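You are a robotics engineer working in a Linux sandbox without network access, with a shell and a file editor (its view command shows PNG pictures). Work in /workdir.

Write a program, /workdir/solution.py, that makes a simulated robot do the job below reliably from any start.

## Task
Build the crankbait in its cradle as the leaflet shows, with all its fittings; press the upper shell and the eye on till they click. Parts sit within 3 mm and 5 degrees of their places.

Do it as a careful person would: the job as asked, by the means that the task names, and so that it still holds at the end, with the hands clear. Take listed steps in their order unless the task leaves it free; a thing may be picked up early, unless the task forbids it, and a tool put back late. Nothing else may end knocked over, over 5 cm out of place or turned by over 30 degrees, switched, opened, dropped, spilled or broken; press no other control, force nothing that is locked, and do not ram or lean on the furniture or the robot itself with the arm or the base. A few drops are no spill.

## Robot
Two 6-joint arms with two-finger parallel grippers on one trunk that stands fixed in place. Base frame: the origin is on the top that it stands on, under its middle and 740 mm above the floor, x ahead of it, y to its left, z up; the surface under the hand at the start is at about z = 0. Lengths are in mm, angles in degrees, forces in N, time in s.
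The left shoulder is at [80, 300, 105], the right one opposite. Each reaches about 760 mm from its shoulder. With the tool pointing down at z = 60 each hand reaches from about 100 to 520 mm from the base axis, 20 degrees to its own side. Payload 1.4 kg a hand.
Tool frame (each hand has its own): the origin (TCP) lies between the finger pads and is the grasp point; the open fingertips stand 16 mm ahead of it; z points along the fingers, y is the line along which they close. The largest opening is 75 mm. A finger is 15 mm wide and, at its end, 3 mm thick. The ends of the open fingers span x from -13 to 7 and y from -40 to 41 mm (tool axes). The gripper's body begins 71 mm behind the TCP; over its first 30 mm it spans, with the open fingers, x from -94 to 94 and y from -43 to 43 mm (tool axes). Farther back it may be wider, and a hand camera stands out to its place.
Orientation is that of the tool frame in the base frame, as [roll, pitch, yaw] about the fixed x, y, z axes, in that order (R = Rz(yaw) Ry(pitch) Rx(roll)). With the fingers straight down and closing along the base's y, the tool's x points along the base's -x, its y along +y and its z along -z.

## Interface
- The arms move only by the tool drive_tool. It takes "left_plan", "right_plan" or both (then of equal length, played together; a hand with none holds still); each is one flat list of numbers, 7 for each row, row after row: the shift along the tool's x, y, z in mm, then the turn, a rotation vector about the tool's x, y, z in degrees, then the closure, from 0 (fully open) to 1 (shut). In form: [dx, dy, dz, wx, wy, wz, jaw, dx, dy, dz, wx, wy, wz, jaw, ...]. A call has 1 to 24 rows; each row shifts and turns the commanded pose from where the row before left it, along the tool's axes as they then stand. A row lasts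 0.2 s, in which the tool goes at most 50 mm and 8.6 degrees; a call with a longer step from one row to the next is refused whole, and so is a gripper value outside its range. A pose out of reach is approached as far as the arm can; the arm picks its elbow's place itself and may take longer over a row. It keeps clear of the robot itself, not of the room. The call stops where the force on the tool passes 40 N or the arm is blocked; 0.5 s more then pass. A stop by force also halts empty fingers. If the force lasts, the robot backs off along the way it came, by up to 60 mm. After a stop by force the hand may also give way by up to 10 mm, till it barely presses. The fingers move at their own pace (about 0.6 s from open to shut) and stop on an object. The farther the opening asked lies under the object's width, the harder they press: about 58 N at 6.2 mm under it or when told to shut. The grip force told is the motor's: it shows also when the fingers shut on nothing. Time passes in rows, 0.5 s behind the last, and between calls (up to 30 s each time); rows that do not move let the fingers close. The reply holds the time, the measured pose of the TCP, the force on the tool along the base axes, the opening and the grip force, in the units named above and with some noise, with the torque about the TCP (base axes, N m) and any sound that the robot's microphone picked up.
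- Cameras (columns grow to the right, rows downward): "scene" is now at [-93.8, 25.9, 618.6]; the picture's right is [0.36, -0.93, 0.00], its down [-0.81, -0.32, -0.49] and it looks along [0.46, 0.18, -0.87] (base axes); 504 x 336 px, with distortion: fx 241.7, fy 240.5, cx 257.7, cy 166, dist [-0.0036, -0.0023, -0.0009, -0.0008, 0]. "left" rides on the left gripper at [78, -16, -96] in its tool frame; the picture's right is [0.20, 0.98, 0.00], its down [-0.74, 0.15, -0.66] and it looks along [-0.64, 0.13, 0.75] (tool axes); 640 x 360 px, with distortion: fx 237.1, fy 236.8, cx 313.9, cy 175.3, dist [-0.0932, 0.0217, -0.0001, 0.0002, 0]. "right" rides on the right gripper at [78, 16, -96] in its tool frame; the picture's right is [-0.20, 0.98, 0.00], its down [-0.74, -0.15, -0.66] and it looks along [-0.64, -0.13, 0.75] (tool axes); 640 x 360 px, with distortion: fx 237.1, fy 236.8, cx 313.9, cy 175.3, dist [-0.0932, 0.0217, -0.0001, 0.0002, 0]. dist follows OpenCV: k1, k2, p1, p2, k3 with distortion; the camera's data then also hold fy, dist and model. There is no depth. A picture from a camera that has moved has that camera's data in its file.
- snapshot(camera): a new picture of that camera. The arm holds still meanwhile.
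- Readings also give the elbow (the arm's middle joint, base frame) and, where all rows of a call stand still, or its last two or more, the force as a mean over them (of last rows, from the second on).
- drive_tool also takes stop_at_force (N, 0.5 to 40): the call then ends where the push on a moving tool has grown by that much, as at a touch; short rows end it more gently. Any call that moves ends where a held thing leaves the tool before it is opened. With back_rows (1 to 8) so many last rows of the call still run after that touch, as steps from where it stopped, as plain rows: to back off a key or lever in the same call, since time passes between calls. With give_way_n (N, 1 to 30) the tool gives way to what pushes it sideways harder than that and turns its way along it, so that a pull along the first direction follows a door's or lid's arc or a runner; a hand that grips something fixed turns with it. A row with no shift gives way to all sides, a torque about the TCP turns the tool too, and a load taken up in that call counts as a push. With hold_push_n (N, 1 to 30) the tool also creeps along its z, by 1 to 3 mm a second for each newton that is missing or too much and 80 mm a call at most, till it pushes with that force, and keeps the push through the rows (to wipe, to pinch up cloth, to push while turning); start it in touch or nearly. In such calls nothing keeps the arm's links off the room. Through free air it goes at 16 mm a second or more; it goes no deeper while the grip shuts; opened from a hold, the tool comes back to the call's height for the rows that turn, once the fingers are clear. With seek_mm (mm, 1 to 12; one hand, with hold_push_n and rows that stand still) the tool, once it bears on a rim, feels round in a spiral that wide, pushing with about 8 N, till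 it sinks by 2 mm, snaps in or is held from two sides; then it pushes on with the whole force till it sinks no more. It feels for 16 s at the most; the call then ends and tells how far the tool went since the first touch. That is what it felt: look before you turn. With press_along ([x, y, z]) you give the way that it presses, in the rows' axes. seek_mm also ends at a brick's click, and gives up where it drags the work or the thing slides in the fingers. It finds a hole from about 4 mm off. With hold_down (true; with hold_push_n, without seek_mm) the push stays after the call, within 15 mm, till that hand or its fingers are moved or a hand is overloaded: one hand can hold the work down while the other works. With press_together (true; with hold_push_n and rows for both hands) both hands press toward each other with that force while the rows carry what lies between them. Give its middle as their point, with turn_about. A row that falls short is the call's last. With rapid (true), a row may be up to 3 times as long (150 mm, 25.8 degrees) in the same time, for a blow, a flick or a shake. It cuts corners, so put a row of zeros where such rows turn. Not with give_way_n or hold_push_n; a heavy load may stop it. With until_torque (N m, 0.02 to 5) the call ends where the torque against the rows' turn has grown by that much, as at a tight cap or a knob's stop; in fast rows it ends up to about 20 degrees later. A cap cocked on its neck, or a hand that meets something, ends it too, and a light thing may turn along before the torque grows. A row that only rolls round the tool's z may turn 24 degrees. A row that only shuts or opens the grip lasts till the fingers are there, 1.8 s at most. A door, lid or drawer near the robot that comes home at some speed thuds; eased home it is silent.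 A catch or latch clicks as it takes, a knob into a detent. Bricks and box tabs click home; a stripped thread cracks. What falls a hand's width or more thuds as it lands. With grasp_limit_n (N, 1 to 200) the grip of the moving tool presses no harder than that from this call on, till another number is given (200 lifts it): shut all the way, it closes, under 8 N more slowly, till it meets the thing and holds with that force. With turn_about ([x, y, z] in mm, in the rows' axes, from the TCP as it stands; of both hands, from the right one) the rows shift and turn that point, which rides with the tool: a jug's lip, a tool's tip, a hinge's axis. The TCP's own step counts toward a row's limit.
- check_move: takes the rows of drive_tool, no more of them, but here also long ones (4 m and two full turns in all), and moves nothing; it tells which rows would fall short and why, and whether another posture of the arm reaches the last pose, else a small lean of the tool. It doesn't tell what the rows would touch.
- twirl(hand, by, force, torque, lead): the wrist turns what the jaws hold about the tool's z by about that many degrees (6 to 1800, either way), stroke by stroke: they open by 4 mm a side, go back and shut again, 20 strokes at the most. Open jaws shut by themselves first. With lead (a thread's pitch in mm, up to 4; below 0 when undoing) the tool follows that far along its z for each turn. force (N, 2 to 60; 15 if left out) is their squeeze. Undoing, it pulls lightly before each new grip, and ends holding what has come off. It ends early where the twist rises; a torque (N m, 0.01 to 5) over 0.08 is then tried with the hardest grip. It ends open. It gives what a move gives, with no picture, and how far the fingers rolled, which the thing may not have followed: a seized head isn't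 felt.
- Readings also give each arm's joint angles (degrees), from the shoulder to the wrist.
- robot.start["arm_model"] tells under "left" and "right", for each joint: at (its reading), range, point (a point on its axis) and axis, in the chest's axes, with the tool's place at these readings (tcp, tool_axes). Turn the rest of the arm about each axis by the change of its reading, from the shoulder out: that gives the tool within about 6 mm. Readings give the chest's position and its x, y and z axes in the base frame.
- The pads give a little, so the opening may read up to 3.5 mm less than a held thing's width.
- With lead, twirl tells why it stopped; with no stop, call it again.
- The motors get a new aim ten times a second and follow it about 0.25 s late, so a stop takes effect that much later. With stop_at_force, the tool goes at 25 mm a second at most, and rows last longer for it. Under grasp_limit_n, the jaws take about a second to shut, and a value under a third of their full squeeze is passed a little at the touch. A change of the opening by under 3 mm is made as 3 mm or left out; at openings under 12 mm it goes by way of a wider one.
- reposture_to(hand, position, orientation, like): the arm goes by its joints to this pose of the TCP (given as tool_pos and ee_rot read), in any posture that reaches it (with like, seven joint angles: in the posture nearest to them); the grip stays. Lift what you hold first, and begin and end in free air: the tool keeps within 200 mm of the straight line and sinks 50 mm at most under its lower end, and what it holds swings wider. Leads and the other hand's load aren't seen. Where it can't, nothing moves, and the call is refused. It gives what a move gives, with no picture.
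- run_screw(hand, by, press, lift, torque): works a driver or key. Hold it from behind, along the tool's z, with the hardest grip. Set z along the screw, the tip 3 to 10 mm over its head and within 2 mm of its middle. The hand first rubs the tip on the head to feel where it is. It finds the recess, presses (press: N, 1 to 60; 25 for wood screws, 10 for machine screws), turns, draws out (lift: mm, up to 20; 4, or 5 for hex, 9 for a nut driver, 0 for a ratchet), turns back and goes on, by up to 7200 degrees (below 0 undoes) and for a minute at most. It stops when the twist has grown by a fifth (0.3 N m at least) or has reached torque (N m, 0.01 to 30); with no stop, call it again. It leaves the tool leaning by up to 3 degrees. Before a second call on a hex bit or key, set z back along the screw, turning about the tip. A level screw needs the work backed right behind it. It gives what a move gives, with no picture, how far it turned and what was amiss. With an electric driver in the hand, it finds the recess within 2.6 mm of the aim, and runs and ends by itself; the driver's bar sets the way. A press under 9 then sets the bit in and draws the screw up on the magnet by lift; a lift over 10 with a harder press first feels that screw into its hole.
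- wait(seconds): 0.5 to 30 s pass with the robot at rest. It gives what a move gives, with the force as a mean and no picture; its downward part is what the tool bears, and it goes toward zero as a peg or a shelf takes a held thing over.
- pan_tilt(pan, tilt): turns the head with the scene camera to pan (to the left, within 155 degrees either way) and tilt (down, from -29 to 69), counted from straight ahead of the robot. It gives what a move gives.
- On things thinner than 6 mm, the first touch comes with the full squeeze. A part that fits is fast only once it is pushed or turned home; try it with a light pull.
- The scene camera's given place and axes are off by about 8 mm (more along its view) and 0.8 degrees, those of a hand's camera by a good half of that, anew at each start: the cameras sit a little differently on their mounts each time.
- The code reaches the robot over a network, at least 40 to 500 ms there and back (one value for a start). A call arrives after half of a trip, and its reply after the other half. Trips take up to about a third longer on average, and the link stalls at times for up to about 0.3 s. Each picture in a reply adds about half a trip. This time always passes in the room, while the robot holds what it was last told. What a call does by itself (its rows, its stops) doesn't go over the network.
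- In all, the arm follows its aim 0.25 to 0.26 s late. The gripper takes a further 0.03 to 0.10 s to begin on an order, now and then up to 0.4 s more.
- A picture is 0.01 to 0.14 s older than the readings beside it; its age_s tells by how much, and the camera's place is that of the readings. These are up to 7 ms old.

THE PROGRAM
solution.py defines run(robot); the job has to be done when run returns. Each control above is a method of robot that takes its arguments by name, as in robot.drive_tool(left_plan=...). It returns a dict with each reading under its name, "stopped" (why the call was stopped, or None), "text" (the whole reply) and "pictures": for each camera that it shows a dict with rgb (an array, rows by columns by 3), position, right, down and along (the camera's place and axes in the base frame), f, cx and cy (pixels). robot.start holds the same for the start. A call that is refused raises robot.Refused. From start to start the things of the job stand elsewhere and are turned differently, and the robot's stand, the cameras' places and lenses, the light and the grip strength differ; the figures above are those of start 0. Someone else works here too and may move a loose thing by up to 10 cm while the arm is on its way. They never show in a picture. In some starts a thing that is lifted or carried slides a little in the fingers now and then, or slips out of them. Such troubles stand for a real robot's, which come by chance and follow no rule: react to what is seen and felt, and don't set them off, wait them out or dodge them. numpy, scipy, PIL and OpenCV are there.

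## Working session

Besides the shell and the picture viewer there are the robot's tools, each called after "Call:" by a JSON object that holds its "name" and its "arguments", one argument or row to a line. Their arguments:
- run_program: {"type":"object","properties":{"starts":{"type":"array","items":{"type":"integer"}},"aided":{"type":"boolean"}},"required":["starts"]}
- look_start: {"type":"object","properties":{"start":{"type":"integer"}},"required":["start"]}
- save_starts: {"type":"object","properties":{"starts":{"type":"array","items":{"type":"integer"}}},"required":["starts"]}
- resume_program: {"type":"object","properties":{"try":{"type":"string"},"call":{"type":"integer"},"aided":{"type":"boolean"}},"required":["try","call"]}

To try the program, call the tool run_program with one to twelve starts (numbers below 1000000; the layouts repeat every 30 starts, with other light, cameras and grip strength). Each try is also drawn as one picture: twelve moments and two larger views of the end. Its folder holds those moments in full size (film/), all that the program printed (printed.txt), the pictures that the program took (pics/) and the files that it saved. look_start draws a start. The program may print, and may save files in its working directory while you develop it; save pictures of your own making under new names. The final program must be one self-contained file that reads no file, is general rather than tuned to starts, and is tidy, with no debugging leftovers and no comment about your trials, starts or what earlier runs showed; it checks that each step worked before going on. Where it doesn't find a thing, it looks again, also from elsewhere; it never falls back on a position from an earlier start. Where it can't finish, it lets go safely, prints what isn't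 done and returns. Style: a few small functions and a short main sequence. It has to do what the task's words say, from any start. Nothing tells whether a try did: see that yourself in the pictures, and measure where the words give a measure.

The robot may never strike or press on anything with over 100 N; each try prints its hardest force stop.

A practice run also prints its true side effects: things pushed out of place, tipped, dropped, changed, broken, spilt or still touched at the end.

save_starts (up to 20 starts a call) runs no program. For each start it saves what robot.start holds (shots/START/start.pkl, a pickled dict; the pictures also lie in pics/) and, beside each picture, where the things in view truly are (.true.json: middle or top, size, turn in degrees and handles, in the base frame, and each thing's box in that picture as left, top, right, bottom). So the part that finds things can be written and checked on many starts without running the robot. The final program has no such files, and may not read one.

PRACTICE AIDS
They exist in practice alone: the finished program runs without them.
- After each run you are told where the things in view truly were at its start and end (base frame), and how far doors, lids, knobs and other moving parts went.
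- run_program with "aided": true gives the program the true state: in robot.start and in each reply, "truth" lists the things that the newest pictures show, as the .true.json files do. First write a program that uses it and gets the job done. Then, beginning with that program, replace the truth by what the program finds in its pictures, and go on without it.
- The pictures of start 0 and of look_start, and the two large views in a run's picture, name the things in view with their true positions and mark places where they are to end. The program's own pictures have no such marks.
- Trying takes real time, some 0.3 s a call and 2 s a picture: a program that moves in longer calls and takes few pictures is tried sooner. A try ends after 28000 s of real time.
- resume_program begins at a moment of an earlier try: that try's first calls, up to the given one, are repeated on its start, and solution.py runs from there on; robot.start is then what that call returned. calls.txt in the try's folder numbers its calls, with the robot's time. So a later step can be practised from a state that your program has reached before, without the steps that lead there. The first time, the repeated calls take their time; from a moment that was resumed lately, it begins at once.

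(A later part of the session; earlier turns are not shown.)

```bash
cd /workdir && cat src/g_bench.py src/h_plan.py
```

```text
# ---------------------------------------------------------------- what is known of the table

CORNER, CELLS = np.array([-150, -750]), np.array([900, 1600])


def cells(points):
    k = np.clip((points[..., :2] - CORNER + .5).astype(int), 0, CELLS - 1)
    return k[..., 0], k[..., 1]


def heap(heights, solid):
    """Raises a height map to the top of a convex solid."""
    faces = np.unique(ConvexHull(solid).equations.round(5), axis=0)
    (x0, y0, _), (x1, y1, _) = np.floor(solid.min(0)), np.ceil(solid.max(0))
    grid = np.mgrid[x0:x1 + 1, y0:y1 + 1].reshape(2, -1).T
    meet = (.5 - grid @ faces[:, :2].T - faces[:, 3]) / (faces[:, 2] + 1e-7)
    top, bottom = meet[:, faces[:, 2] >= 0].min(1), meet[:, faces[:, 2] < 0].max(1)
    k = cells(grid[top > bottom])
    heights[k] = np.maximum(heights[k], top[top > bottom] - .5)


class Bench:
    """The arms, and the things on the table as far as they are known."""

    def __init__(self, robot):
        self.robot, self.errors = robot, Errors()
        self.arms = [Arm(robot, side, self.errors) for side in ('left', 'right')]
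        self.cradle, self.board = Thing('cradle', CRADLE), Thing('board', BOARD)
        self.parts = leaflet(self.cradle)
        self.things = [self.cradle, self.board, *self.parts]
        self.clutter = self.boards = None
        self.pictures, self.explained = [], False

    @property
    def clicks(self):
        return sum(arm.clicks for arm in self.arms)

    def snapped(self, part):
        """Whether a part that has to be pressed on has clicked since it was taken up."""
        return bool(part.spots and part.grip) and self.clicks > part.clicks

    @property
    def oriented(self):
        """Whether the last look showed the cradle or a shell in it."""
        return any(thing.seen for thing in self.things if thing is not self.board)

    def known(self):
        return [thing for thing in self.things if thing.known]

    def solid(self, things=None, but=None):
        """A height map of these things, or of all that are known to lie on the table."""
        heights = np.full(CELLS, -1, np.float32)
        for thing in self.things if things is None else things:
            if thing.known and not thing.held and (but is None or but not in (thing, thing.anchor)):
                for solid in thing.shape.solids + thing.shape.supports:
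                    heap(heights, moved(thing.T, solid))
        return heights

    def ground(self, but=None):
        """Two height maps: what a hand must not touch, and what it had better keep off."""
        heights = self.solid(but=but)
        return np.maximum([grown(heights, 1), grown(heights, 5) + 3], self.clutter)

    def floor(self, part):
        """A height map of what a part may lie on."""
        shells = [other for other in self.parts if other.shell and other.placed]
        heights = self.solid([self.cradle, self.board, *shells], part)
        return np.maximum(heights, 12 * self.boards.repeat(2, 0).repeat(2, 1))

    def mark(self, thing, T):
        """Makes a level thing a landmark."""
        thing.anchor, thing.offset = Mark(self.errors, T), at(z=T[2, 3])

    def stage(self, picture, arm):
        """Tells a picture where its camera truly stood, and what may hide things in it."""
        picture.camera = arm.T @ arm.mount
        picture.screens = [(shape(arm.opening), arm.T, 1) for shape in (fingers, palm)]
        picture.screens += [(thing.shape, thing.T, -1 if thing.shape in (LOWER, UPPER) else .5) for thing in self.known()]

    def sight(self, arm, picture, thing):
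        """Learns from how a landmark shows; false if it does not show."""
        self.errors.cov[thing.anchor.slots, thing.anchor.slots] += (.05, .05, .02) if thing in self.parts else .005
        if norm(thing.T[:3, 3] - picture.eye) > 520 or len(picture.edges(thing.shape, thing.T)[0]) < 70:
            return False
        loose = spread(10, 10, 10, 4, 4, 4)
        found = locate(picture, thing.shape, [thing.T], loose, 6)
        if found.score < .6:
            found = locate(picture, thing.shape, [thing.T @ turn(z=yaw) for yaw in range(-8, 9, 2)], loose, 36)
        if found.score < .55 or found.count < 60:
            return False
        shown = inv(found.T) @ picture.camera
        return self.errors.learn(lambda: unstep(shown @ inv(arm.T @ arm.mount) @ thing.T),
                                 np.r_[arm.slots, thing.anchor.slots],
                                 3 * found.cov + spread(.1, .1, .1, .1, .1, .05))

    def look(self, arm):
        """Takes a picture with a hand's camera and sets the arm's errors by the landmarks in it."""
        picture = arm.snapshot()
        for thing in self.things:
            thing.seen = False
            if isinstance(thing.anchor, Mark):
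                self.stage(picture, arm)
                thing.seen = self.sight(arm, picture, thing)
        self.stage(picture, arm)
        return picture


# ---------------------------------------------------------------- planning

GAP, HOVER = 6, 36
PARKED = np.array([-20, -45, 115, 80, 90, 0])


def hand_cloud():
    """Points on the hand with its fingers shut, and the way that each goes as they open."""
    finger = [(x, y, z) for z in (16, 13, 10, 6, 2, -3, -9, -16, -23, -30, -38)
              for x in np.linspace(7, np.interp(z, [-46, -30, -9, 16], [-70, -47, -27, -4.5]), 5)
              for y in np.linspace(0, GAP + np.interp(z, [-46, -30, -9, 16], [30, 16.2, 7.7, 2.8]), 3)]
    body = [*itertools.product(np.linspace(-90, 7, 9), np.linspace(-52, 52, 9), [-46]),
            *itertools.product((62, 78, 94), (-32, 0, 32), (-80, -112)),
            *np.vstack([level(circle(-44, 0, 42, 8), z) for z in (-100, -150, -200, -250)])]
    return (np.vstack([finger, np.multiply(finger, (1, -1, 1)), body]),
            np.repeat([(0, .5, 0), (0, -.5, 0), (0, 0, 0)], [len(finger), len(finger), len(body)], axis=0))


HAND, SPREAD = hand_cloud()


def sunk(maps, tools, clouds):
    """How deep the points that ride on each tool pose lie under each height map."""
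    points = clouds @ tools[:, :3, :3].swapaxes(1, 2) + tools[:, None, :3, 3]
    k = cells(points)
    return [(heights[k] - points[..., 2]).max(1) for heights in maps]


def effort(arm, tools, widths, ground, hover=HOVER, slack=0):
    """How awkward each tool pose is; infinite where it cannot be had, even with some slack."""
    shape, widths = tools.shape[:-2], np.broadcast_to(widths, tools.shape[:-2]).ravel()
    tools = tools.reshape(-1, 4, 4)
    cost = np.full(len(tools), np.inf)
    likely = np.nonzero((arm.links.solve(tools, rounds=0)[1] > -8) & (tools[:, 2, 2] < -.5))[0]
    for k in np.array_split(likely, len(likely) // 400 + 1):
        q, room = arm.solve(tools[k], 2)
        room = np.minimum(room - 2.5, arm.solve(at(z=hover) @ tools[k], 2)[1]) if hover else room - 2.5
        hard, soft = sunk(ground, tools[k], HAND + widths[k, None, None] * SPREAD)
        steep = np.maximum(-tools[k, 2, :3] @ unit(np.array([-78, 0, 112])), .2)
        awkward = np.minimum(1 / steep ** 2 - 1, 7) + 4 * (1 + tools[k, 2, 2])
        tight = np.maximum([(8 - room) / 3, soft / 4, 2 * hard, (60 - q[:, 2]) / 3 * bool(hover)], 0).sum(0)
        snagged = sum(np.maximum(0, 6 - norm(q - snag, axis=1) / 5) for snag in arm.snags)
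        cost[k] = np.where((room > -slack / 2) & (hard < .1 + slack), awkward + tight + snagged, np.inf)
    return cost.reshape(shape)


def free_stops(part, ground):
    """Poses for a part on the bare mat (spot, yaw), and how tight a place each is."""
    room = cv2.distanceTransform((ground[1] < 3).astype(np.uint8), cv2.DIST_L2, 5)
    spots = np.mgrid[130:460:30, -330:460:30].reshape(2, -1).T
    spots = spots[np.argsort(norm(spots - (200, 0), axis=1))]
    stops = np.array([at(*spot, -part.foot) for spot in spots])[:, None] @ [turn(z=yaw) for yaw in range(0, 360, 15)]
    corners = np.vstack(part.shape.solids)
    body = np.vstack([corners, (corners + corners.mean(0)) / 2])
    room = room[cells(body @ stops[..., :3, :3].swapaxes(-1, -2) + stops[..., None, :3, 3])].min(-1)
    good = np.nonzero(room.max(1) > 12)[0][:36]
    return stops[good], np.where(room > 8, np.maximum(30 - room, 0) / 4, np.inf)[good]


def route(bench, part, aside=False):
    """A part's next move, to its seat or to a stop on the mat.

    Gives the arm, the grip, the poses in which to take and to leave the part, and whether that is its seat.
    """
    ground, holder = bench.ground(part), part.anchor if part.held else None
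    grips = part.grips + ([Grip(inv(part.offset), holder.opening)] if holder else [])
    G, widths, extra = (np.array([getattr(grip, key) for grip in grips]) for key in ('T', 'width', 'cost'))

    def table(poses, wanted, slack=0):
        cost = np.full(poses.shape[:-2] + wanted.shape, np.inf)
        for a, (arm, k) in enumerate(zip(bench.arms, wanted)):
            cost[..., a, k] = effort(arm, poses[..., None, :, :] @ G[k], widths[k], ground, slack=slack) + extra[k] / 2
        return cost

    every = np.ones((2, len(grips)), bool)
    starts, ends = part.twins(part.T), part.twins(at(z=part.rise) @ part.goal)
    take, give = table(starts, every & (not holder), 3 * (part.tries > 6)), table(ends, every)
    if holder:
        take[0, bench.arms.index(holder), -1] = 0
        give[..., -1] = table(ends, take[0] == 0, 4)[..., -1]
    if part.hook:
        entry = table(at(z=part.depth) @ ends @ part.hook.entry, every, 4)
        give = np.maximum(give, np.minimum(entry, give + 15))
    total = take.min(0) + give + 1000 * aside
    seats, bother = len(ends), 25 if part.shape is LIP else 7 if part.slug else 12
    if total.min() > bother + 2:
        stops, tight = free_stops(part, ground)
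        onward = (table(stops, np.isfinite(give.min(0))) + give.min(0)).min((2, 3))
        onward = onward.min(1, keepdims=True) if part.round else onward
        onward = np.minimum(onward, 40 + norm(stops[..., :3, 3] - part.goal[:3, 3], axis=-1) / 20) + tight
        askew = holder or abs(tilt_of(part.T) - 180 * (part.slug and part.T[2, 2] < 0)) > 25
        for tilt in (0, -8, 8, -16, 16, 90, 104) if askew else (0,):
            trouble = bother + (tilt / 10) ** 2 + 40 * (tilt != 0 and part.shape is LIP)
            if trouble > total.min():
                break
            leaning = turn(*tilt * abs(G[0, :3, 1]))
            leave = at(z=part.foot - moved(leaning, part.shape.corners)[:, 2].min()) @ stops @ leaning
            cost = take.min(0) + table(at(z=2) @ leave, np.isfinite(take.min(0)), 4 if holder else 2)
            total = np.concatenate([total, (cost + onward[..., None, None]).reshape(-1, *every.shape) + trouble])
            ends = np.concatenate([ends, leave.reshape(-1, 4, 4)])
    if not np.isfinite(total.min()):
        raise Trouble(f'no hand can move the {part.name}')
    end, a, g = np.unravel_index(total.argmin(), total.shape)
    return bench.arms[a], grips[g], starts[take[:, a, g].argmin()], ends[end], end < seats


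def swing(bench, arm, goal):
    """Takes an arm to joint angles, over what stands on the table."""
    cloud = HAND + arm.opening * SPREAD
    if arm.load:
        cloud = np.vstack([cloud, *(moved(arm.load.offset, solid) for solid in arm.load.shape.solids)])
    start, ground = arm.aim + arm.trim, bench.ground()[1:]
    s = np.linspace(0, 1, 41)[:, None]
    bump, options = np.minimum(1, 6 * np.minimum(s, 1 - s)), []
    for lift in (0, 3, 6, 10, 15, 22, 30, 40):
        path = start + (goal - start) * (np.clip(1.25 * s - .125, 0, 1) if lift else s) - bump * [0, lift, 0, 0, 0, 0]
        path[:, 1] = np.maximum(path[:, 1], min(-50, start[1], goal[1]))
        poses = arm.pose(path)
        away = np.minimum(*(norm(poses[:, :2, 3] - end[:2, 3], axis=1) for end in poses[[0, -1]]))
        depth = sunk(ground, poses, cloud)[0] + np.minimum(8 + away / 2, 30)
        cramp = np.maximum(-arm.links.room(path, poses), 0).sum()
        options.append((np.maximum(depth, 0).sum() + 100 * cramp + lift, lift, path, poses))
    _, _, path, poses = min(options, key=lambda option: option[:2])
    hops = np.array([unstep(inv(a) @ b) for a, b in zip(poses, poses[1:])])
    rows = np.r_[0, np.cumsum(np.maximum(norm(hops[:, :3], axis=1) / 38, norm(hops[:, 3:], axis=1) / 7.5) + 1e-6)]
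    marks = np.linspace(0, rows[-1], int(rows[-1]) + 2)[1:]
    if not arm.play(np.array([np.interp(marks, rows, angles) for angles in path.T]).T):
        raise Trouble(f'the {arm.side} arm was stopped on its way')


def park(bench, arm):
    if not arm.parked:
        swing(bench, arm, PARKED)
        arm.parked = True


def travel(bench, arm, T):
    """Takes a hand to a pose in free air, with the other one out of the way."""
    park(bench, bench.arms[arm is bench.arms[0]])
    swing(bench, arm, arm.solve(T)[0])


def view(bench, point, distance, arms=None, shun=()):
    """Looks at a point from about a distance, and from another side than any of the eyes to shun."""
    ground, options = [bench.ground()[1] + margin for margin in (10, 50)], []
    turned = np.array([hand(0, 0, 0, yaw, lean) for yaw in range(0, 360, 15) for lean in range(-30, 56, 7)])
    for arm, farther, aside in itertools.product(arms or bench.arms, (1, .85, 1.25), (0, -.55, .55)):
        cameras, tools = turned @ arm.mount, turned.copy()
        rays = cameras[:, :3, :3] @ unit(np.array([aside, -.35, 1]))
        tools[:, :3, 3] = point - farther * distance * rays - cameras[:, :3, 3]
        cost = 3 * arm.parked + 8 * abs(farther - 1) + 3 * abs(aside) + 6 * (1 + rays[:, 2])
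        cost += abs(arm.links.solve(tools, rounds=0)[0] - arm.q).max(1) / 100
        for eye in shun:
            apart = .4 if norm((eye - point)[:2]) < 1 else .85
            cost += 12 * np.maximum(0, 1 - norm(rays - unit(point - eye), axis=1) / apart)
        k = cost < min([option[0] for option in options], default=np.inf)
        if k.any():
            cost = cost[k] + effort(arm, tools[k], 75, ground, 0)
            options.append((cost.min(), arm, tools[k][cost.argmin()]))
    cost, arm, T = min(options, key=lambda option: option[0])
    if not np.isfinite(cost):
        raise Trouble('no hand camera can look there')
    travel(bench, arm, T)
    return bench.look(arm)
```

```bash
cd /workdir && cat src/i_find.py
```

```text
# ---------------------------------------------------------------- finding the things

GRID = np.stack(np.mgrid[-150:750:2, -750:850:2], -1)
WORK = ((GRID > (110, -560)) & (GRID < (570, 620))).all(-1)
# How far a part may seem to be from its seat: sideways, in height, in tilt and in yaw.
LEEWAY = {LOWER: (2, 1.6, 3, 3), WEIGHT: (2.5, 4, 20, 1), RATTLE: (2.5, 4, 20, 1), HANGER: (1.4, 1.6, 7, 5),
          LIP: (2.4, 1.8, 4.5, 4.5), FIN: (1.8, 1.3, 3, 4), UPPER: (2.5, 3.8, 3, 3), EYE: (2, 3.6, 14, 1)}


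def from_above(picture, colour=COLOURS[0]):
    """Where on the grid, at the boards' height, a picture shows a colour or anything at all."""
    if picture.above is None:
        hue, points = picture.hues().copy(), np.dstack([GRID, np.full(WORK.shape, 12)])
        for shape, T, _ in picture.screens[:2]:
            for solid in shape.solids:
                cv2.fillConvexPoly(hue, cv2.convexHull(picture.pixels(moved(T, solid)).astype(np.int32)), (np.nan,) * 2)
        hue[[0, -1]] = hue[:, [0, -1]] = np.nan
        hue = np.nan_to_num(sample(hue, np.array([picture.pixels(row) for row in points])), nan=99)
        near = norm(points - picture.eye, axis=2) < 560
        picture.above = [np.packbits(near & within(hue, each), 1) for each in COLOURS]
    return np.unpackbits(picture.above[COLOURS.index(colour)], 1) > 0


def depth_in(mask):
    return 2 * np.minimum(cv2.distanceTransform(mask.astype(np.uint8), cv2.DIST_L2, 5), 1000)


def chart(bench):
    """Maps the clutter, once as it must be kept off and once with room to spare.

    All that is neither mat nor known rises steeply, the leaflet leans back from
    its long foot, and a wall may stand where the mat ends.
    """
    shown, mat, wood = masks = np.zeros((3, *WORK.shape), bool)
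    for picture in bench.pictures:
        masks |= [from_above(picture, colour) for colour in COLOURS[:3]]
    bench.explained = bench.explained | (grown(bench.solid()[::2, ::2], 6) > 0)
    odd = ~(mat | wood | bench.explained)
    heights = np.minimum(3 * depth_in(odd), np.where(shown, 130, 70))
    foot = (cv2.blur(np.float32(odd), (61, 3)) > .8) & (GRID[..., 0] > 410)
    leaflet = cv2.dilate(np.uint8(np.maximum.accumulate(foot)), np.ones((5, 81)))
    bench.boards = grown(depth_in(wood & ~mat), 1) > 3
    rails = 18 * (bench.boards & (bench.solid([bench.board])[::2, ::2] < 0))
    heights = np.max([heights, rails, np.minimum(5.5 * np.cumsum(leaflet, 0), 380)], 0)
    wall = 10 * (GRID[0, mat.sum(0) > 60, 1].min(initial=-450) - GRID[..., 1])
    clutter = [np.maximum(.8 * heights - 20, wall + 400), np.maximum(heights, wall + 1050)]
    bench.clutter = np.float32(clutter).repeat(2, 1).repeat(2, 2)


def sharp(picture):
    return from_above(picture) & (norm(GRID - picture.eye[:2], axis=2) < 270)


def survey(bench, zone, pictures=()):
    """Looks from above at every spot of a zone that the pictures lack, and gives the new ones as they come."""
    unseen = zone & ~np.any([sharp(picture) for picture in pictures], axis=0)
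    for arm in sorted(bench.arms, key=lambda arm: arm.parked):
        while (gaps := depth_in(unseen) * (GRID[..., 1] * arm.links.points[0, 1] > -5000)).max() > 14:
            point = GRID[np.unravel_index(gaps.argmax(), gaps.shape)]
            unseen &= norm(GRID - point, axis=2) > 40
            with contextlib.suppress(Trouble):
                picture = view(bench, np.r_[point, 0], 300, [arm])
                unseen &= ~sharp(picture)
                yield picture


def stencils(shape, yaw):
    """Two filters that average over a shape's outline from above, and over a band around it."""
    solids = [moved(turn(z=yaw), solid - shape.middle)[:, 1::-1] / 2 for solid in shape.solids + shape.supports]
    half = int(abs(np.vstack(solids)).max()) + 9
    inside = np.zeros((2 * half + 1,) * 2, np.float32)
    for solid in solids:
        cv2.fillConvexPoly(inside, cv2.convexHull((solid + half + .5).astype(np.int32)), 1)
    around = grown(inside, 8) - grown(inside, 4)
    return inside / inside.sum(), around / around.sum()


def clues(bench, thing, pictures):
    """Where the pictures show a patch of a thing's colour and size on bare ground: points and yaws, best first."""
    others = [part for part in bench.parts if part is not thing and thing.host and not (part.placed and part.shell)]
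    area = np.s_[90:400, 60:720]
    allowed = (WORK & (grown(bench.solid(others)[::2, ::2], 2) < 0))[area]
    cradle = (bench.solid([bench.cradle], thing)[::2, ::2][area] > 0) & (thing.shape.colour is not GREY)
    like, bare, total = np.zeros((3, *allowed.shape), np.float32)
    for picture in pictures:
        shown, mat, wood, patch = (from_above(picture, colour)[area] for colour in (*COLOURS[:3], thing.shape.colour))
        weight = shown / (((GRID[area] - picture.eye[:2]) ** 2 @ [1, 1]) / 200 ** 2 + 1) ** 2
        like += weight * patch
        bare += weight * ((mat | wood | cradle) & ~patch)
        total += weight
    like, bare = like / (total + .01), (bare + .005) / (total + .01)
    yaws = [0] if thing.round else range(0, 180, 15)
    answers = np.array([cv2.filter2D(like, -1, inside) * cv2.filter2D(bare, -1, around) ** (4 if thing.small else 2)
                        for yaw in yaws for inside, around in [stencils(thing.shape, yaw)]])
    top = cv2.GaussianBlur(answers.max(0), (0, 0), 1)
    peaks = np.argwhere((top > .03) & (top == cv2.dilate(top, np.ones((9 if thing.small else 41,) * 2))) & allowed)
    return [(np.r_[GRID[area][i, j], 12], yaws[answers[:, i, j].argmax()])
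            for i, j in sorted(peaks, key=lambda k: -top[tuple(k)])]


def stances(thing, yaw):
    """The ways in which a thing may lie at about a yaw, in one list for each side that it may rest on."""
    if thing.round:
        return [[at()], [turn(z=yaw) @ turn(y=90) for yaw in range(0, 180, 30)]]
    sides = [[(0, 0), (14, 0), (-14, 0), (0, 7), (0, -7)]] if thing.shell else [[(0, 0)], [(90, 0)]][:1 + (thing.shape is LIP)]
    return [[turn(z=yaw + quarter + off) @ turn(*tilt) for quarter in range(0, 360, 90 if thing.shape is BOARD else 180)
             for off in (-6, 0, 6) for tilt in tilts] for tilts in sides]


def lying(thing, stance, floor, eye, point):
    """A thing's pose when it lies in a stance on the floor, behind a point as seen from an eye."""
    T = stance @ at(*-thing.shape.middle)
    rise = -moved(T, thing.shape.corners)[:, 2].min()
    for z in np.arange(40., -1, -2):
        middle = eye + (point - eye) * (z + rise - eye[2]) / (point[2] - eye[2])
        if floor[cells(middle)] > z - 1.5:
            break
    return at(*middle) @ T


def match(bench, thing, pictures, point, yaw):
    """The fits of a thing about a point, in the two pictures that show it best, unless another part is known there."""
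    floor = bench.floor(thing) if isinstance(thing, Part) else np.zeros(CELLS)
    outline = moved(at(*point, yaw), 1.2 * (thing.shape.corners - thing.shape.middle))
    pictures = sorted(pictures, key=lambda picture: -picture.shows(outline).mean() ** 3 / norm(point - picture.eye))
    sigmas, reach = ((8, 8, 6, 3, 3, 12), 14) if thing.small else ((15, 15, 10, 8, 8, 8), 16)
    fits = [locate(picture, thing.shape, [lying(thing, stance, floor, picture.eye, point) for stance in side], sigmas, reach)
            for picture in pictures[:2] for side in stances(thing, yaw)]
    others = [other.middle for other in bench.parts if other.known and other.small and other is not thing]
    return [found for found in fits if found.score > SURE
            and not (thing.small and any(norm(moved(found.T, thing.shape.middle) - other) < 9 for other in others))]


def spot(bench, thing, pictures, tries=2):
    """The fits of a thing anywhere in the pictures."""
    return [found for clue in clues(bench, thing, pictures)[:tries] for found in match(bench, thing, pictures, *clue)]


def sightings(bench, part, picture):
    """The poses that a picture allows for a part: near the one it had or, if it is loose, elsewhere."""
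    fits = [locate(picture, part.shape, [part.T], (5, 5, 5, 6, 6, 8), 16)]
    if best(fits).score < .9:
        fits += match(bench, part, [picture], part.middle, yaw_of(part.T))
        if best(fits).score < .62:
            fits += spot(bench, part, [picture])
    return [found for found in fits if found.score > max(SURE, best(fits).score - .25)]


def confirm(picture, part, first):
    """How well a picture from another side bears out a fit."""
    cov = 2 * first.cov + spread(.7, .7, .7, .5, .5, .5)
    found = locate(picture, part.shape, [first.T], cov, 20 if part.small else 12)
    change = unstep(inv(first.T) @ found.T)
    found.score = np.sqrt(found.score * first.score) - change @ np.linalg.solve(cov, change) / 500
    return found


def examine(bench, part):
    """Fixes a loose part's pose from two sides; false if it is not in sight there."""
    eyes, fits = [], []
    for count in range(4):
        picture = view(bench, part.middle, 150 if part.small else 210, shun=eyes[-1:])
        found = best(confirm(picture, part, first) for first in fits)
        if found.score > (.65 if part.slug else .5):
            part.put(found.T)
            return True
        eyes, aim, fits = [picture.eye], part.middle, sightings(bench, part, picture)
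        if fits:
            part.put(best(fits).T)
            fits = fits if norm(part.middle - aim) < 50 else []
        elif count:
            break
    return False


def seated(bench, part):
    """Whether two or more slanting views together show a part in its seat."""
    eyes, views = [part.middle + UP], []
    while len(views) < 3 and len(eyes) < 6:
        picture = view(bench, part.middle, 150 if part.small else 210, shun=eyes)
        eyes.append(picture.eye)
        if not bench.oriented:
            check_cradle(bench, picture.arm)
            continue
        views.append((picture, part.shape))
        if len(views) > 1:
            found = fit(views, part.goal, spread(1.5, 1.5, 2, 4, 4, 3))
            turned = inv(part.goal) @ found.T
            miss = moved(turned, part.shape.middle) - part.shape.middle
            off = [norm(miss[:2]), abs(miss[2]), tilt_of(turned), 0 if part.round else abs(yaw_of(turned))]
            if found.score > .5 and np.less(off, LEEWAY[part.whole]).all():
                return True
    return False


def candidates(bench, part):
    """Poses in which to look for a part: the one it had, then those that a new survey shows."""
    if part.known:
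        yield part.T
    part.forget()
    bench.pictures = []
    take_stock(bench)
    if part.on_board is not None and bench.board.known and not part.grip:
        yield bench.board.T @ part.on_board
    fits = [best(match(bench, part, bench.pictures, *clue)) for clue in clues(bench, part, bench.pictures)[:6]]
    yield from [found.T for found in sorted(fits, key=lambda found: -found.score)[:3] if found.score]


def find(bench, part):
    """Makes sure where a part lies, and how."""
    for T in candidates(bench, part):
        part.put(T)
        if examine(bench, part):
            return chart(bench)
    for other in bench.parts:
        if other.whole is part.whole and other.anchor is None:
            other.forget()
    part.doubt()
    raise Trouble(f'the {part.name} is not to be found')


def level_off(bench, part):
    """If a part seems to rest flat on something, takes that to be exactly so."""
    T, middle, floor = part.T, part.middle, bench.floor(part)
    axis = T[:3, abs(T[2, :3]).argmax()]
    askew = np.degrees(np.cross(axis * np.sign(axis[2]), UP))
    T = at(*middle) @ turn(*askew) @ at(*-middle) @ T
    foot = moved(T, part.shape.corners)[:, 2].min()
    under = np.r_[0, np.maximum(floor[cells(middle + level(circle(0, 0, 12, 12), 0))] - .3, 0).round()]
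    rest = under[abs(under - foot).argmin()]
    part.flat = norm(askew) < (9 if part.round else 3) and abs(rest - foot) < (6 if part.slug else 3.5) and not part.shell
    if part.flat:
        part.put(at(z=rest - foot) @ T)


def landmark(bench, thing, pictures):
    """Looks for the cradle or the board in the pictures, and marks it if a closer look bears it out."""
    bare = .7 if bench.parts[0].anchor is thing else 1
    for clue in clues(bench, thing, pictures)[:2]:
        found = best(match(bench, thing, pictures, *clue))
        if found.score > .6 * bare:
            picture = view(bench, moved(found.T, thing.shape.middle), 250)
            found = best(spot(bench, thing, [picture]))
            if found.score > .75 * bare and (thing is bench.cradle
                                             or locate(picture, RINGS, [found.T], [1] * 6, 1).score > .6):
                bench.mark(thing, at(*found.T[:2, 3], 0, yaw_of(found.T)))
                bench.stage(picture, picture.arm)
                return bench.sight(picture.arm, picture, thing)
    return False


def find_cradle(bench):
    middle = WORK & (abs(GRID[..., 1]) < 200) & (abs(GRID[..., 0] - 330) < 80)
    for picture in itertools.chain(survey(bench, middle), survey(bench, WORK)):
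        if landmark(bench, bench.cradle, [picture]):
            return
    raise Trouble('the cradle is not to be found')


def check_cradle(bench, arm):
    """Makes sure that the cradle stands where it stood."""
    view(bench, bench.cradle.middle, 250, [arm])
    if not bench.cradle.seen:
        shells = [part for part in bench.parts if part.shell and part.placed]
        for part in shells:
            part.doubt()
            part.placed = part is not shells[-1]
        find_cradle(bench)
        raise Trouble('the cradle has been moved')


def take_stock(bench):
    """Looks over the whole table, and finds the board if it is not where it was."""
    pictures, going_on, board_seen = bench.pictures, bool(bench.pictures), False
    for picture in survey(bench, WORK, pictures):
        pictures.append(picture)
        board_seen |= bench.board.seen
        if going_on:
            chart(bench)
    if not board_seen:
        landmark(bench, bench.board, pictures)
    for picture in pictures:
        picture.camera, picture.above = picture.arm.pose(picture.q) @ picture.arm.mount, None
    chart(bench)


def get_bearings(bench):
    """Learns the arms' errors at the cradle, then where everything lies."""
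    chart(bench)
    find_cradle(bench)
    for arm in sorted(bench.arms, key=lambda arm: arm.parked):
        for distance in (300, 220, 170):
            shun = [picture.eye for picture in bench.pictures[-1:]]
            bench.pictures.append(view(bench, bench.cradle.middle, distance, [arm], shun))
            chart(bench)
    take_stock(bench)
    for part in sorted(bench.parts, key=lambda part: (part.on_board is None, part.small)):
        if part.on_board is not None and bench.board.known:
            part.anchor, part.offset, part.flat = bench.board, part.on_board, True
        elif (found := best(spot(bench, part, bench.pictures, 3 if part.small else 1))).score:
            part.put(found.T)
    chart(bench)
```

```bash
cd /workdir && cat src/j_skills.py src/z_main.py
```

```text
# ---------------------------------------------------------------- handling the parts

def calibrate(arm):
    """Finds where a camera truly sits on its hand, from how the fingers show."""
    views, T = [], inv(arm.mount)
    for opening in (75, 50, 25):
        arm.set_jaws(opening)
        picture = arm.snapshot()
        picture.camera = at()
        views.append((picture, fingers(arm.opening)))
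    cov = spread(4, 4, 4, .4, .4, .4)
    arm.mount = inv(fit(views, best(locate(*view, [T], cov, 14) for view in views).T, cov, prior=T).T)


def refit(bench, arm, part, reach):
    """Fits a lying part anew from where the hand is."""
    sigmas = (reach / 4, reach / 4, *((.1, .1, .1) if part.flat else (3, 3, 3)), reach / 3)
    found = locate(bench.look(arm), part.shape, [part.T], sigmas, reach)
    if found.score < SURE:
        raise Trouble(f'the {part.name} is not where it was')
    part.put(found.T, part.anchor)


def in_hand(offset, *sigmas):
    """A spread along the tool's axes and about the pads, told in the axes of what they hold."""
    J = np.array([unstep(inv(offset) @ PADS @ step(d) @ inv(PADS) @ offset) for d in .01 * np.eye(6)]).T / .01
    return J @ spread(*sigmas) @ J.T


def clamped(part, swing=0):
    """A part's pose in the tool frame as the pads allow it: slid along them or swung about them, and no more."""
    slip = unstep(inv(PADS) @ part.offset @ part.grip.T @ PADS) * [1, 0, 1, 0, 1, 0]
    return PADS @ turn(y=swing) @ step(slip) @ inv(PADS) @ inv(part.grip.T)


def track(bench, arm):
    """Sees how a part sits in the fingers. Slugs mirror false edges, so it takes more to move them."""
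    part, picture = arm.load, bench.look(arm)
    twist = 1 if part.shape is LIP else 3
    cov = in_hand(part.offset, *((.7, .7, .1, .1, .1, 1) if part.slug else (.3, .5, .3, 1, 3, twist)))
    found = fit([(picture, part.shape)], part.T, cov, (2.5, 2, 1.5), arm.T @ clamped(part))
    if found.score < .85:
        swung = [arm.T @ clamped(part, swing) for swing in range(-24, 25, 8)]
        slid = locate(picture, part.shape, swung, in_hand(part.offset, 2.5, .5, 2.5, 1, 6, twist), 10)
        if min(slid.score, slid.score * slid.count / max(found.count, 1)) > found.score + (.25 if part.slug else .08):
            found = slid
    if found.score > (.62 if part.slug else .5):
        part.put(found.T, arm)
    return picture


def release(bench, arm):
    """Stops pushing, lets a part settle between the loosened fingers, and lifts them clear."""
    part, arm.load, opening = arm.load, None, arm.opening
    arm.play([arm.q] * 2)
    if part:
        part.put(part.T)
        arm.set_jaws(opening + 4.5)
    arm.gape = opening + 2 * GAP
    rise(arm)


def rise(arm):
    for height in (HOVER, HOVER / 2, HOVER / 4):
        if arm.solve(at(z=height) @ arm.T)[1] > -1:
            return arm.move(at(z=height) @ arm.T, 8)


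def descend(arm, T):
    """Goes down to a pose, and makes up for how far the hand lags."""
    lag = 0
    for _ in range(3):
        arm.move(at(z=-lag) @ T, 5)
        if arm.T[2, 3] - T[2, 3] < .7:
            break
        lag += min(arm.T[2, 3] - T[2, 3], 1.5)


def pick(bench, part):
    arm, grip, pose, _, _ = route(bench, part)
    part.put(pose, part.anchor)
    arm.set_jaws(grip.width + 2 * GAP)
    travel(bench, arm, at(z=HOVER) @ part.T @ grip.T)
    refit(bench, arm, part, 20)
    arm.settle(at(z=18) @ part.T @ grip.T)
    refit(bench, arm, part, 8)
    descend(arm, part.T @ grip.T)
    arm.set_jaws(0, 45)
    if not .4 * grip.width < arm.opening or abs(arm.opening - grip.width + 1.5) > (7 if part.shell else 3):
        release(bench, arm)
        raise Trouble(f'the fingers missed the {part.name}')
    bench.look(arm)
    part.offset = step(unstep(inv(arm.T) @ part.T @ grip.T) * [1, 0, 1, 0, 1, 0]) @ inv(grip.T)
    part.anchor, part.grip, part.flat, part.clicks = arm, grip, False, bench.clicks
    arm.load, arm.gripping = part, arm.opening
    rise(arm)
    track(bench, arm)


class Seat:
    """The place that a held part goes to, and the tool poses over it."""

    def __init__(self, part, T, host=None):
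        self.part, self.host, self.offset = part, host, inv(host.T) @ T if host else T

    @property
    def T(self):
        return self.host.T @ self.offset if self.host else self.offset

    def over(self, z, entry=np.eye(4)):
        return at(z=z) @ self.T @ entry @ inv(self.part.offset)

    def miss(self):
        return (self.part.T - self.T)[:3, 3]


def watch(bench, arm):
    return bench.look(arm) if arm.load.shape.colour in (GREY, BRASS) else track(bench, arm)


def hover(bench, arm, T):
    """Takes a hand over the cradle, and looks where that is."""
    travel(bench, arm, T)
    (track if arm.load else Bench.look)(bench, arm)
    if not bench.oriented:
        check_cradle(bench, arm)
        travel(bench, arm, T)


def line_up(bench, arm, seat, *place, leeway=.7):
    """Brings a held part to a place over its seat, till the camera shows it there."""
    for _ in range(4):
        arm.settle(seat.over(*place))
        watch(bench, arm)
        if norm(((seat.over(*place) - arm.T) @ seat.part.offset)[:2, 3]) < leeway:
            break


def hook_in(bench, arm, part, seat, attempt):
    """Dips one corner of a part into its recess, pushes it into the corner there, and levels it.

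    A part that has not caught slides on past its seat under that push.
    """
    entries = [step(unstep(part.hook.entry) * share) for share in (1, .7, .45)]
    entry = next((E for E in entries if arm.solve(seat.over(part.depth, E))[1] > 1), entries[-1])
    line_up(bench, arm, seat, part.depth + 3, entry, leeway=.9)
    push, dip = 2.5 * seat.T[:3, :3] @ part.hook.way - UP, seat.over(part.depth - 3.8 - attempt, entry)
    arm.bear(moved(part.offset, part.hook.corner), (dip, 0 * UP, 6), (dip, push, 6), (dip, push, 2),
             (seat.over(max(part.depth - 6, 0)), push, 6), (seat.over(0), push, 4))
    watch(bench, arm)
    miss = seat.miss()
    return norm(miss[:2]) < (4 if part.shape is LIP else 2.1) and miss[2] < max(part.depth - 6, 2.6)


def work_in(bench, arm, part, seat):
    """Lowers a part into its seat with a wiggle. If it stands on the rim instead, that shows how deep it is held."""
    line_up(bench, arm, seat, part.depth + 4)
    arm.move(seat.over(part.depth - 1), 2)
    arm.wiggle(seat.over(max(part.depth - 5, part.rise - 1.5)))
    ray = unit(seat.T[:3, 3] - watch(bench, arm).eye)
    if part.shape is EYE:
        return norm(seat.miss()[:2]) < 1.8
    if seat.miss()[2] > part.depth - 1.6:
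        part.put(at(*ray * np.clip(.7 * (part.depth - seat.miss()[2]) / ray[2], -2, 2)) @ part.T, arm)
        return False
    arm.wiggle(seat.over(part.rise - 1.5))
    watch(bench, arm)
    return seat.miss()[2] < part.depth - (6 if part.spots else 4)


def insert(bench, arm, part, end):
    """Brings a held part over its seat and puts it in; false if it will not go."""
    seat = Seat(part, at(z=-part.rise) @ end, part.host)
    for attempt in range(3):
        hover(bench, arm, seat.over(HOVER))
        went = hook_in(bench, arm, part, seat, attempt) if part.hook else work_in(bench, arm, part, seat)
        if went or bench.snapped(part):
            release(bench, arm)
            part.doubt()
            return True
        arm.play([arm.q] * 2)
        rise(arm)
    return False


def set_down(bench, arm, part, end):
    seat = Seat(part, end)
    travel(bench, arm, seat.over(HOVER / 2))
    track(bench, arm)
    arm.settle(seat.over(5))
    track(bench, arm)
    arm.move(seat.over(-4), 1.5)
    release(bench, arm)


def lay_aside(bench, part):
    arm, _, _, end, _ = route(bench, part, aside=True)
    set_down(bench, arm, part, end)


def press(bench, part, spot):
    """Pushes on a spot of a part with the shut fingers; true once the part has clicked."""
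    x, y, z = point = moved(part.goal, [*spot, part.shape.corners[:, 2].max()])
    tools = np.array([pinch(x, y, z, z, yaw, lean) for yaw in range(0, 360, 15) for lean in range(-30, 41, 5)])
    ground = bench.ground()
    costs = np.array([effort(arm, at(z=6) @ tools, -2 * GAP, ground) + 10 * (1 + tools[:, 2, 2]) + arm.parked
                      for arm in bench.arms])
    a, k = np.unravel_index(costs.argmin(), costs.shape)
    if not np.isfinite(costs[a, k]):
        raise Trouble(f'no hand can press the {part.name}')
    arm, aim, tip = bench.arms[a], inv(part.goal) @ tools[k], moved(inv(tools[k]), point)
    arm.set_jaws(0, 30)
    hover(bench, arm, at(z=HOVER) @ part.goal @ aim)
    arm.settle(at(z=9) @ part.goal @ aim)
    bench.look(arm)
    touch = at(z=-1) @ part.goal @ aim
    for force in (17, 31):
        arm.bear(tip, (touch, 0 * UP, 6), (touch, -force * UP, 8), (touch, -force * UP, 5), (touch, 0 * UP, 5))
        if bench.snapped(part):
            break
    rise(arm)
    return bench.snapped(part)


# ---------------------------------------------------------------- the job

def recover(bench):
    """After trouble: lifts the hands clear, and keeps them from the postures in which they met it."""
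    for arm in bench.arms:
        if not arm.parked and arm.T[2, 3] < 90:
            arm.snags.append(arm.q)
            with contextlib.suppress(Trouble):
                rise(arm)


def accept(bench, part):
    """Takes a part to be done. A shell is a landmark from then on."""
    part.placed = True
    if part.shell:
        bench.mark(part, part.goal)
    for arm in bench.arms:
        arm.snags.clear()


def fetch(bench, part):
    if not (part.flat and part.anchor is bench.board):
        find(bench, part)
        level_off(bench, part)
    pick(bench, part)


def place(bench, part):
    """Takes a held part to its seat, or to the mat where that cannot be done with this grip."""
    arm, _, _, end, seat = route(bench, part, part.balked)
    if seat:
        part.balked = not insert(bench, arm, part, end)
        return
    set_down(bench, arm, part, end)
    if part.balked:
        part.balked = False
        for other in bench.parts:
            if other.placed and (other is part.host or part.shape is UPPER):
                other.doubt()


def advance(bench, part):
    """Brings a part one step nearer to being done."""
    for arm in bench.arms:
        if arm.load and arm.load is not part:
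            lay_aside(bench, arm.load)
    if part.held:
        place(bench, part)
    elif bench.snapped(part):
        accept(bench, part)
    elif part.balked or not part.inserted or not seated(bench, part):
        fetch(bench, part)
        place(bench, part)
    elif part.spots and not any(press(bench, part, spot) for spot in part.spots):
        part.balked = True
    else:
        accept(bench, part)


def assemble(bench):
    while part := next((part for part in bench.parts if not part.placed), None):
        part.tries += 1
        if part.tries > 18:
            raise Trouble(f'the {part.name} would not go in')
        try:
            advance(bench, part)
        except Trouble as trouble:
            print(f'{trouble}; trying again')
            part.flat = False
            recover(bench)


def withdraw(bench):
    """Sets down what a hand still holds, and takes both hands away."""
    for arm in bench.arms:
        with contextlib.suppress(Trouble):
            if arm.load:
                lay_aside(bench, arm.load)
        with contextlib.suppress(Trouble):
            park(bench, arm)


def run(robot):
    bench = Bench(robot)
    try:
        for arm in bench.arms:
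            calibrate(arm)
        get_bearings(bench)
        assemble(bench)
    except Trouble as trouble:
        print(f'Stopped: {trouble}. Not done:', ', '.join(part.name for part in bench.parts if not part.placed))
    withdraw(bench)
```

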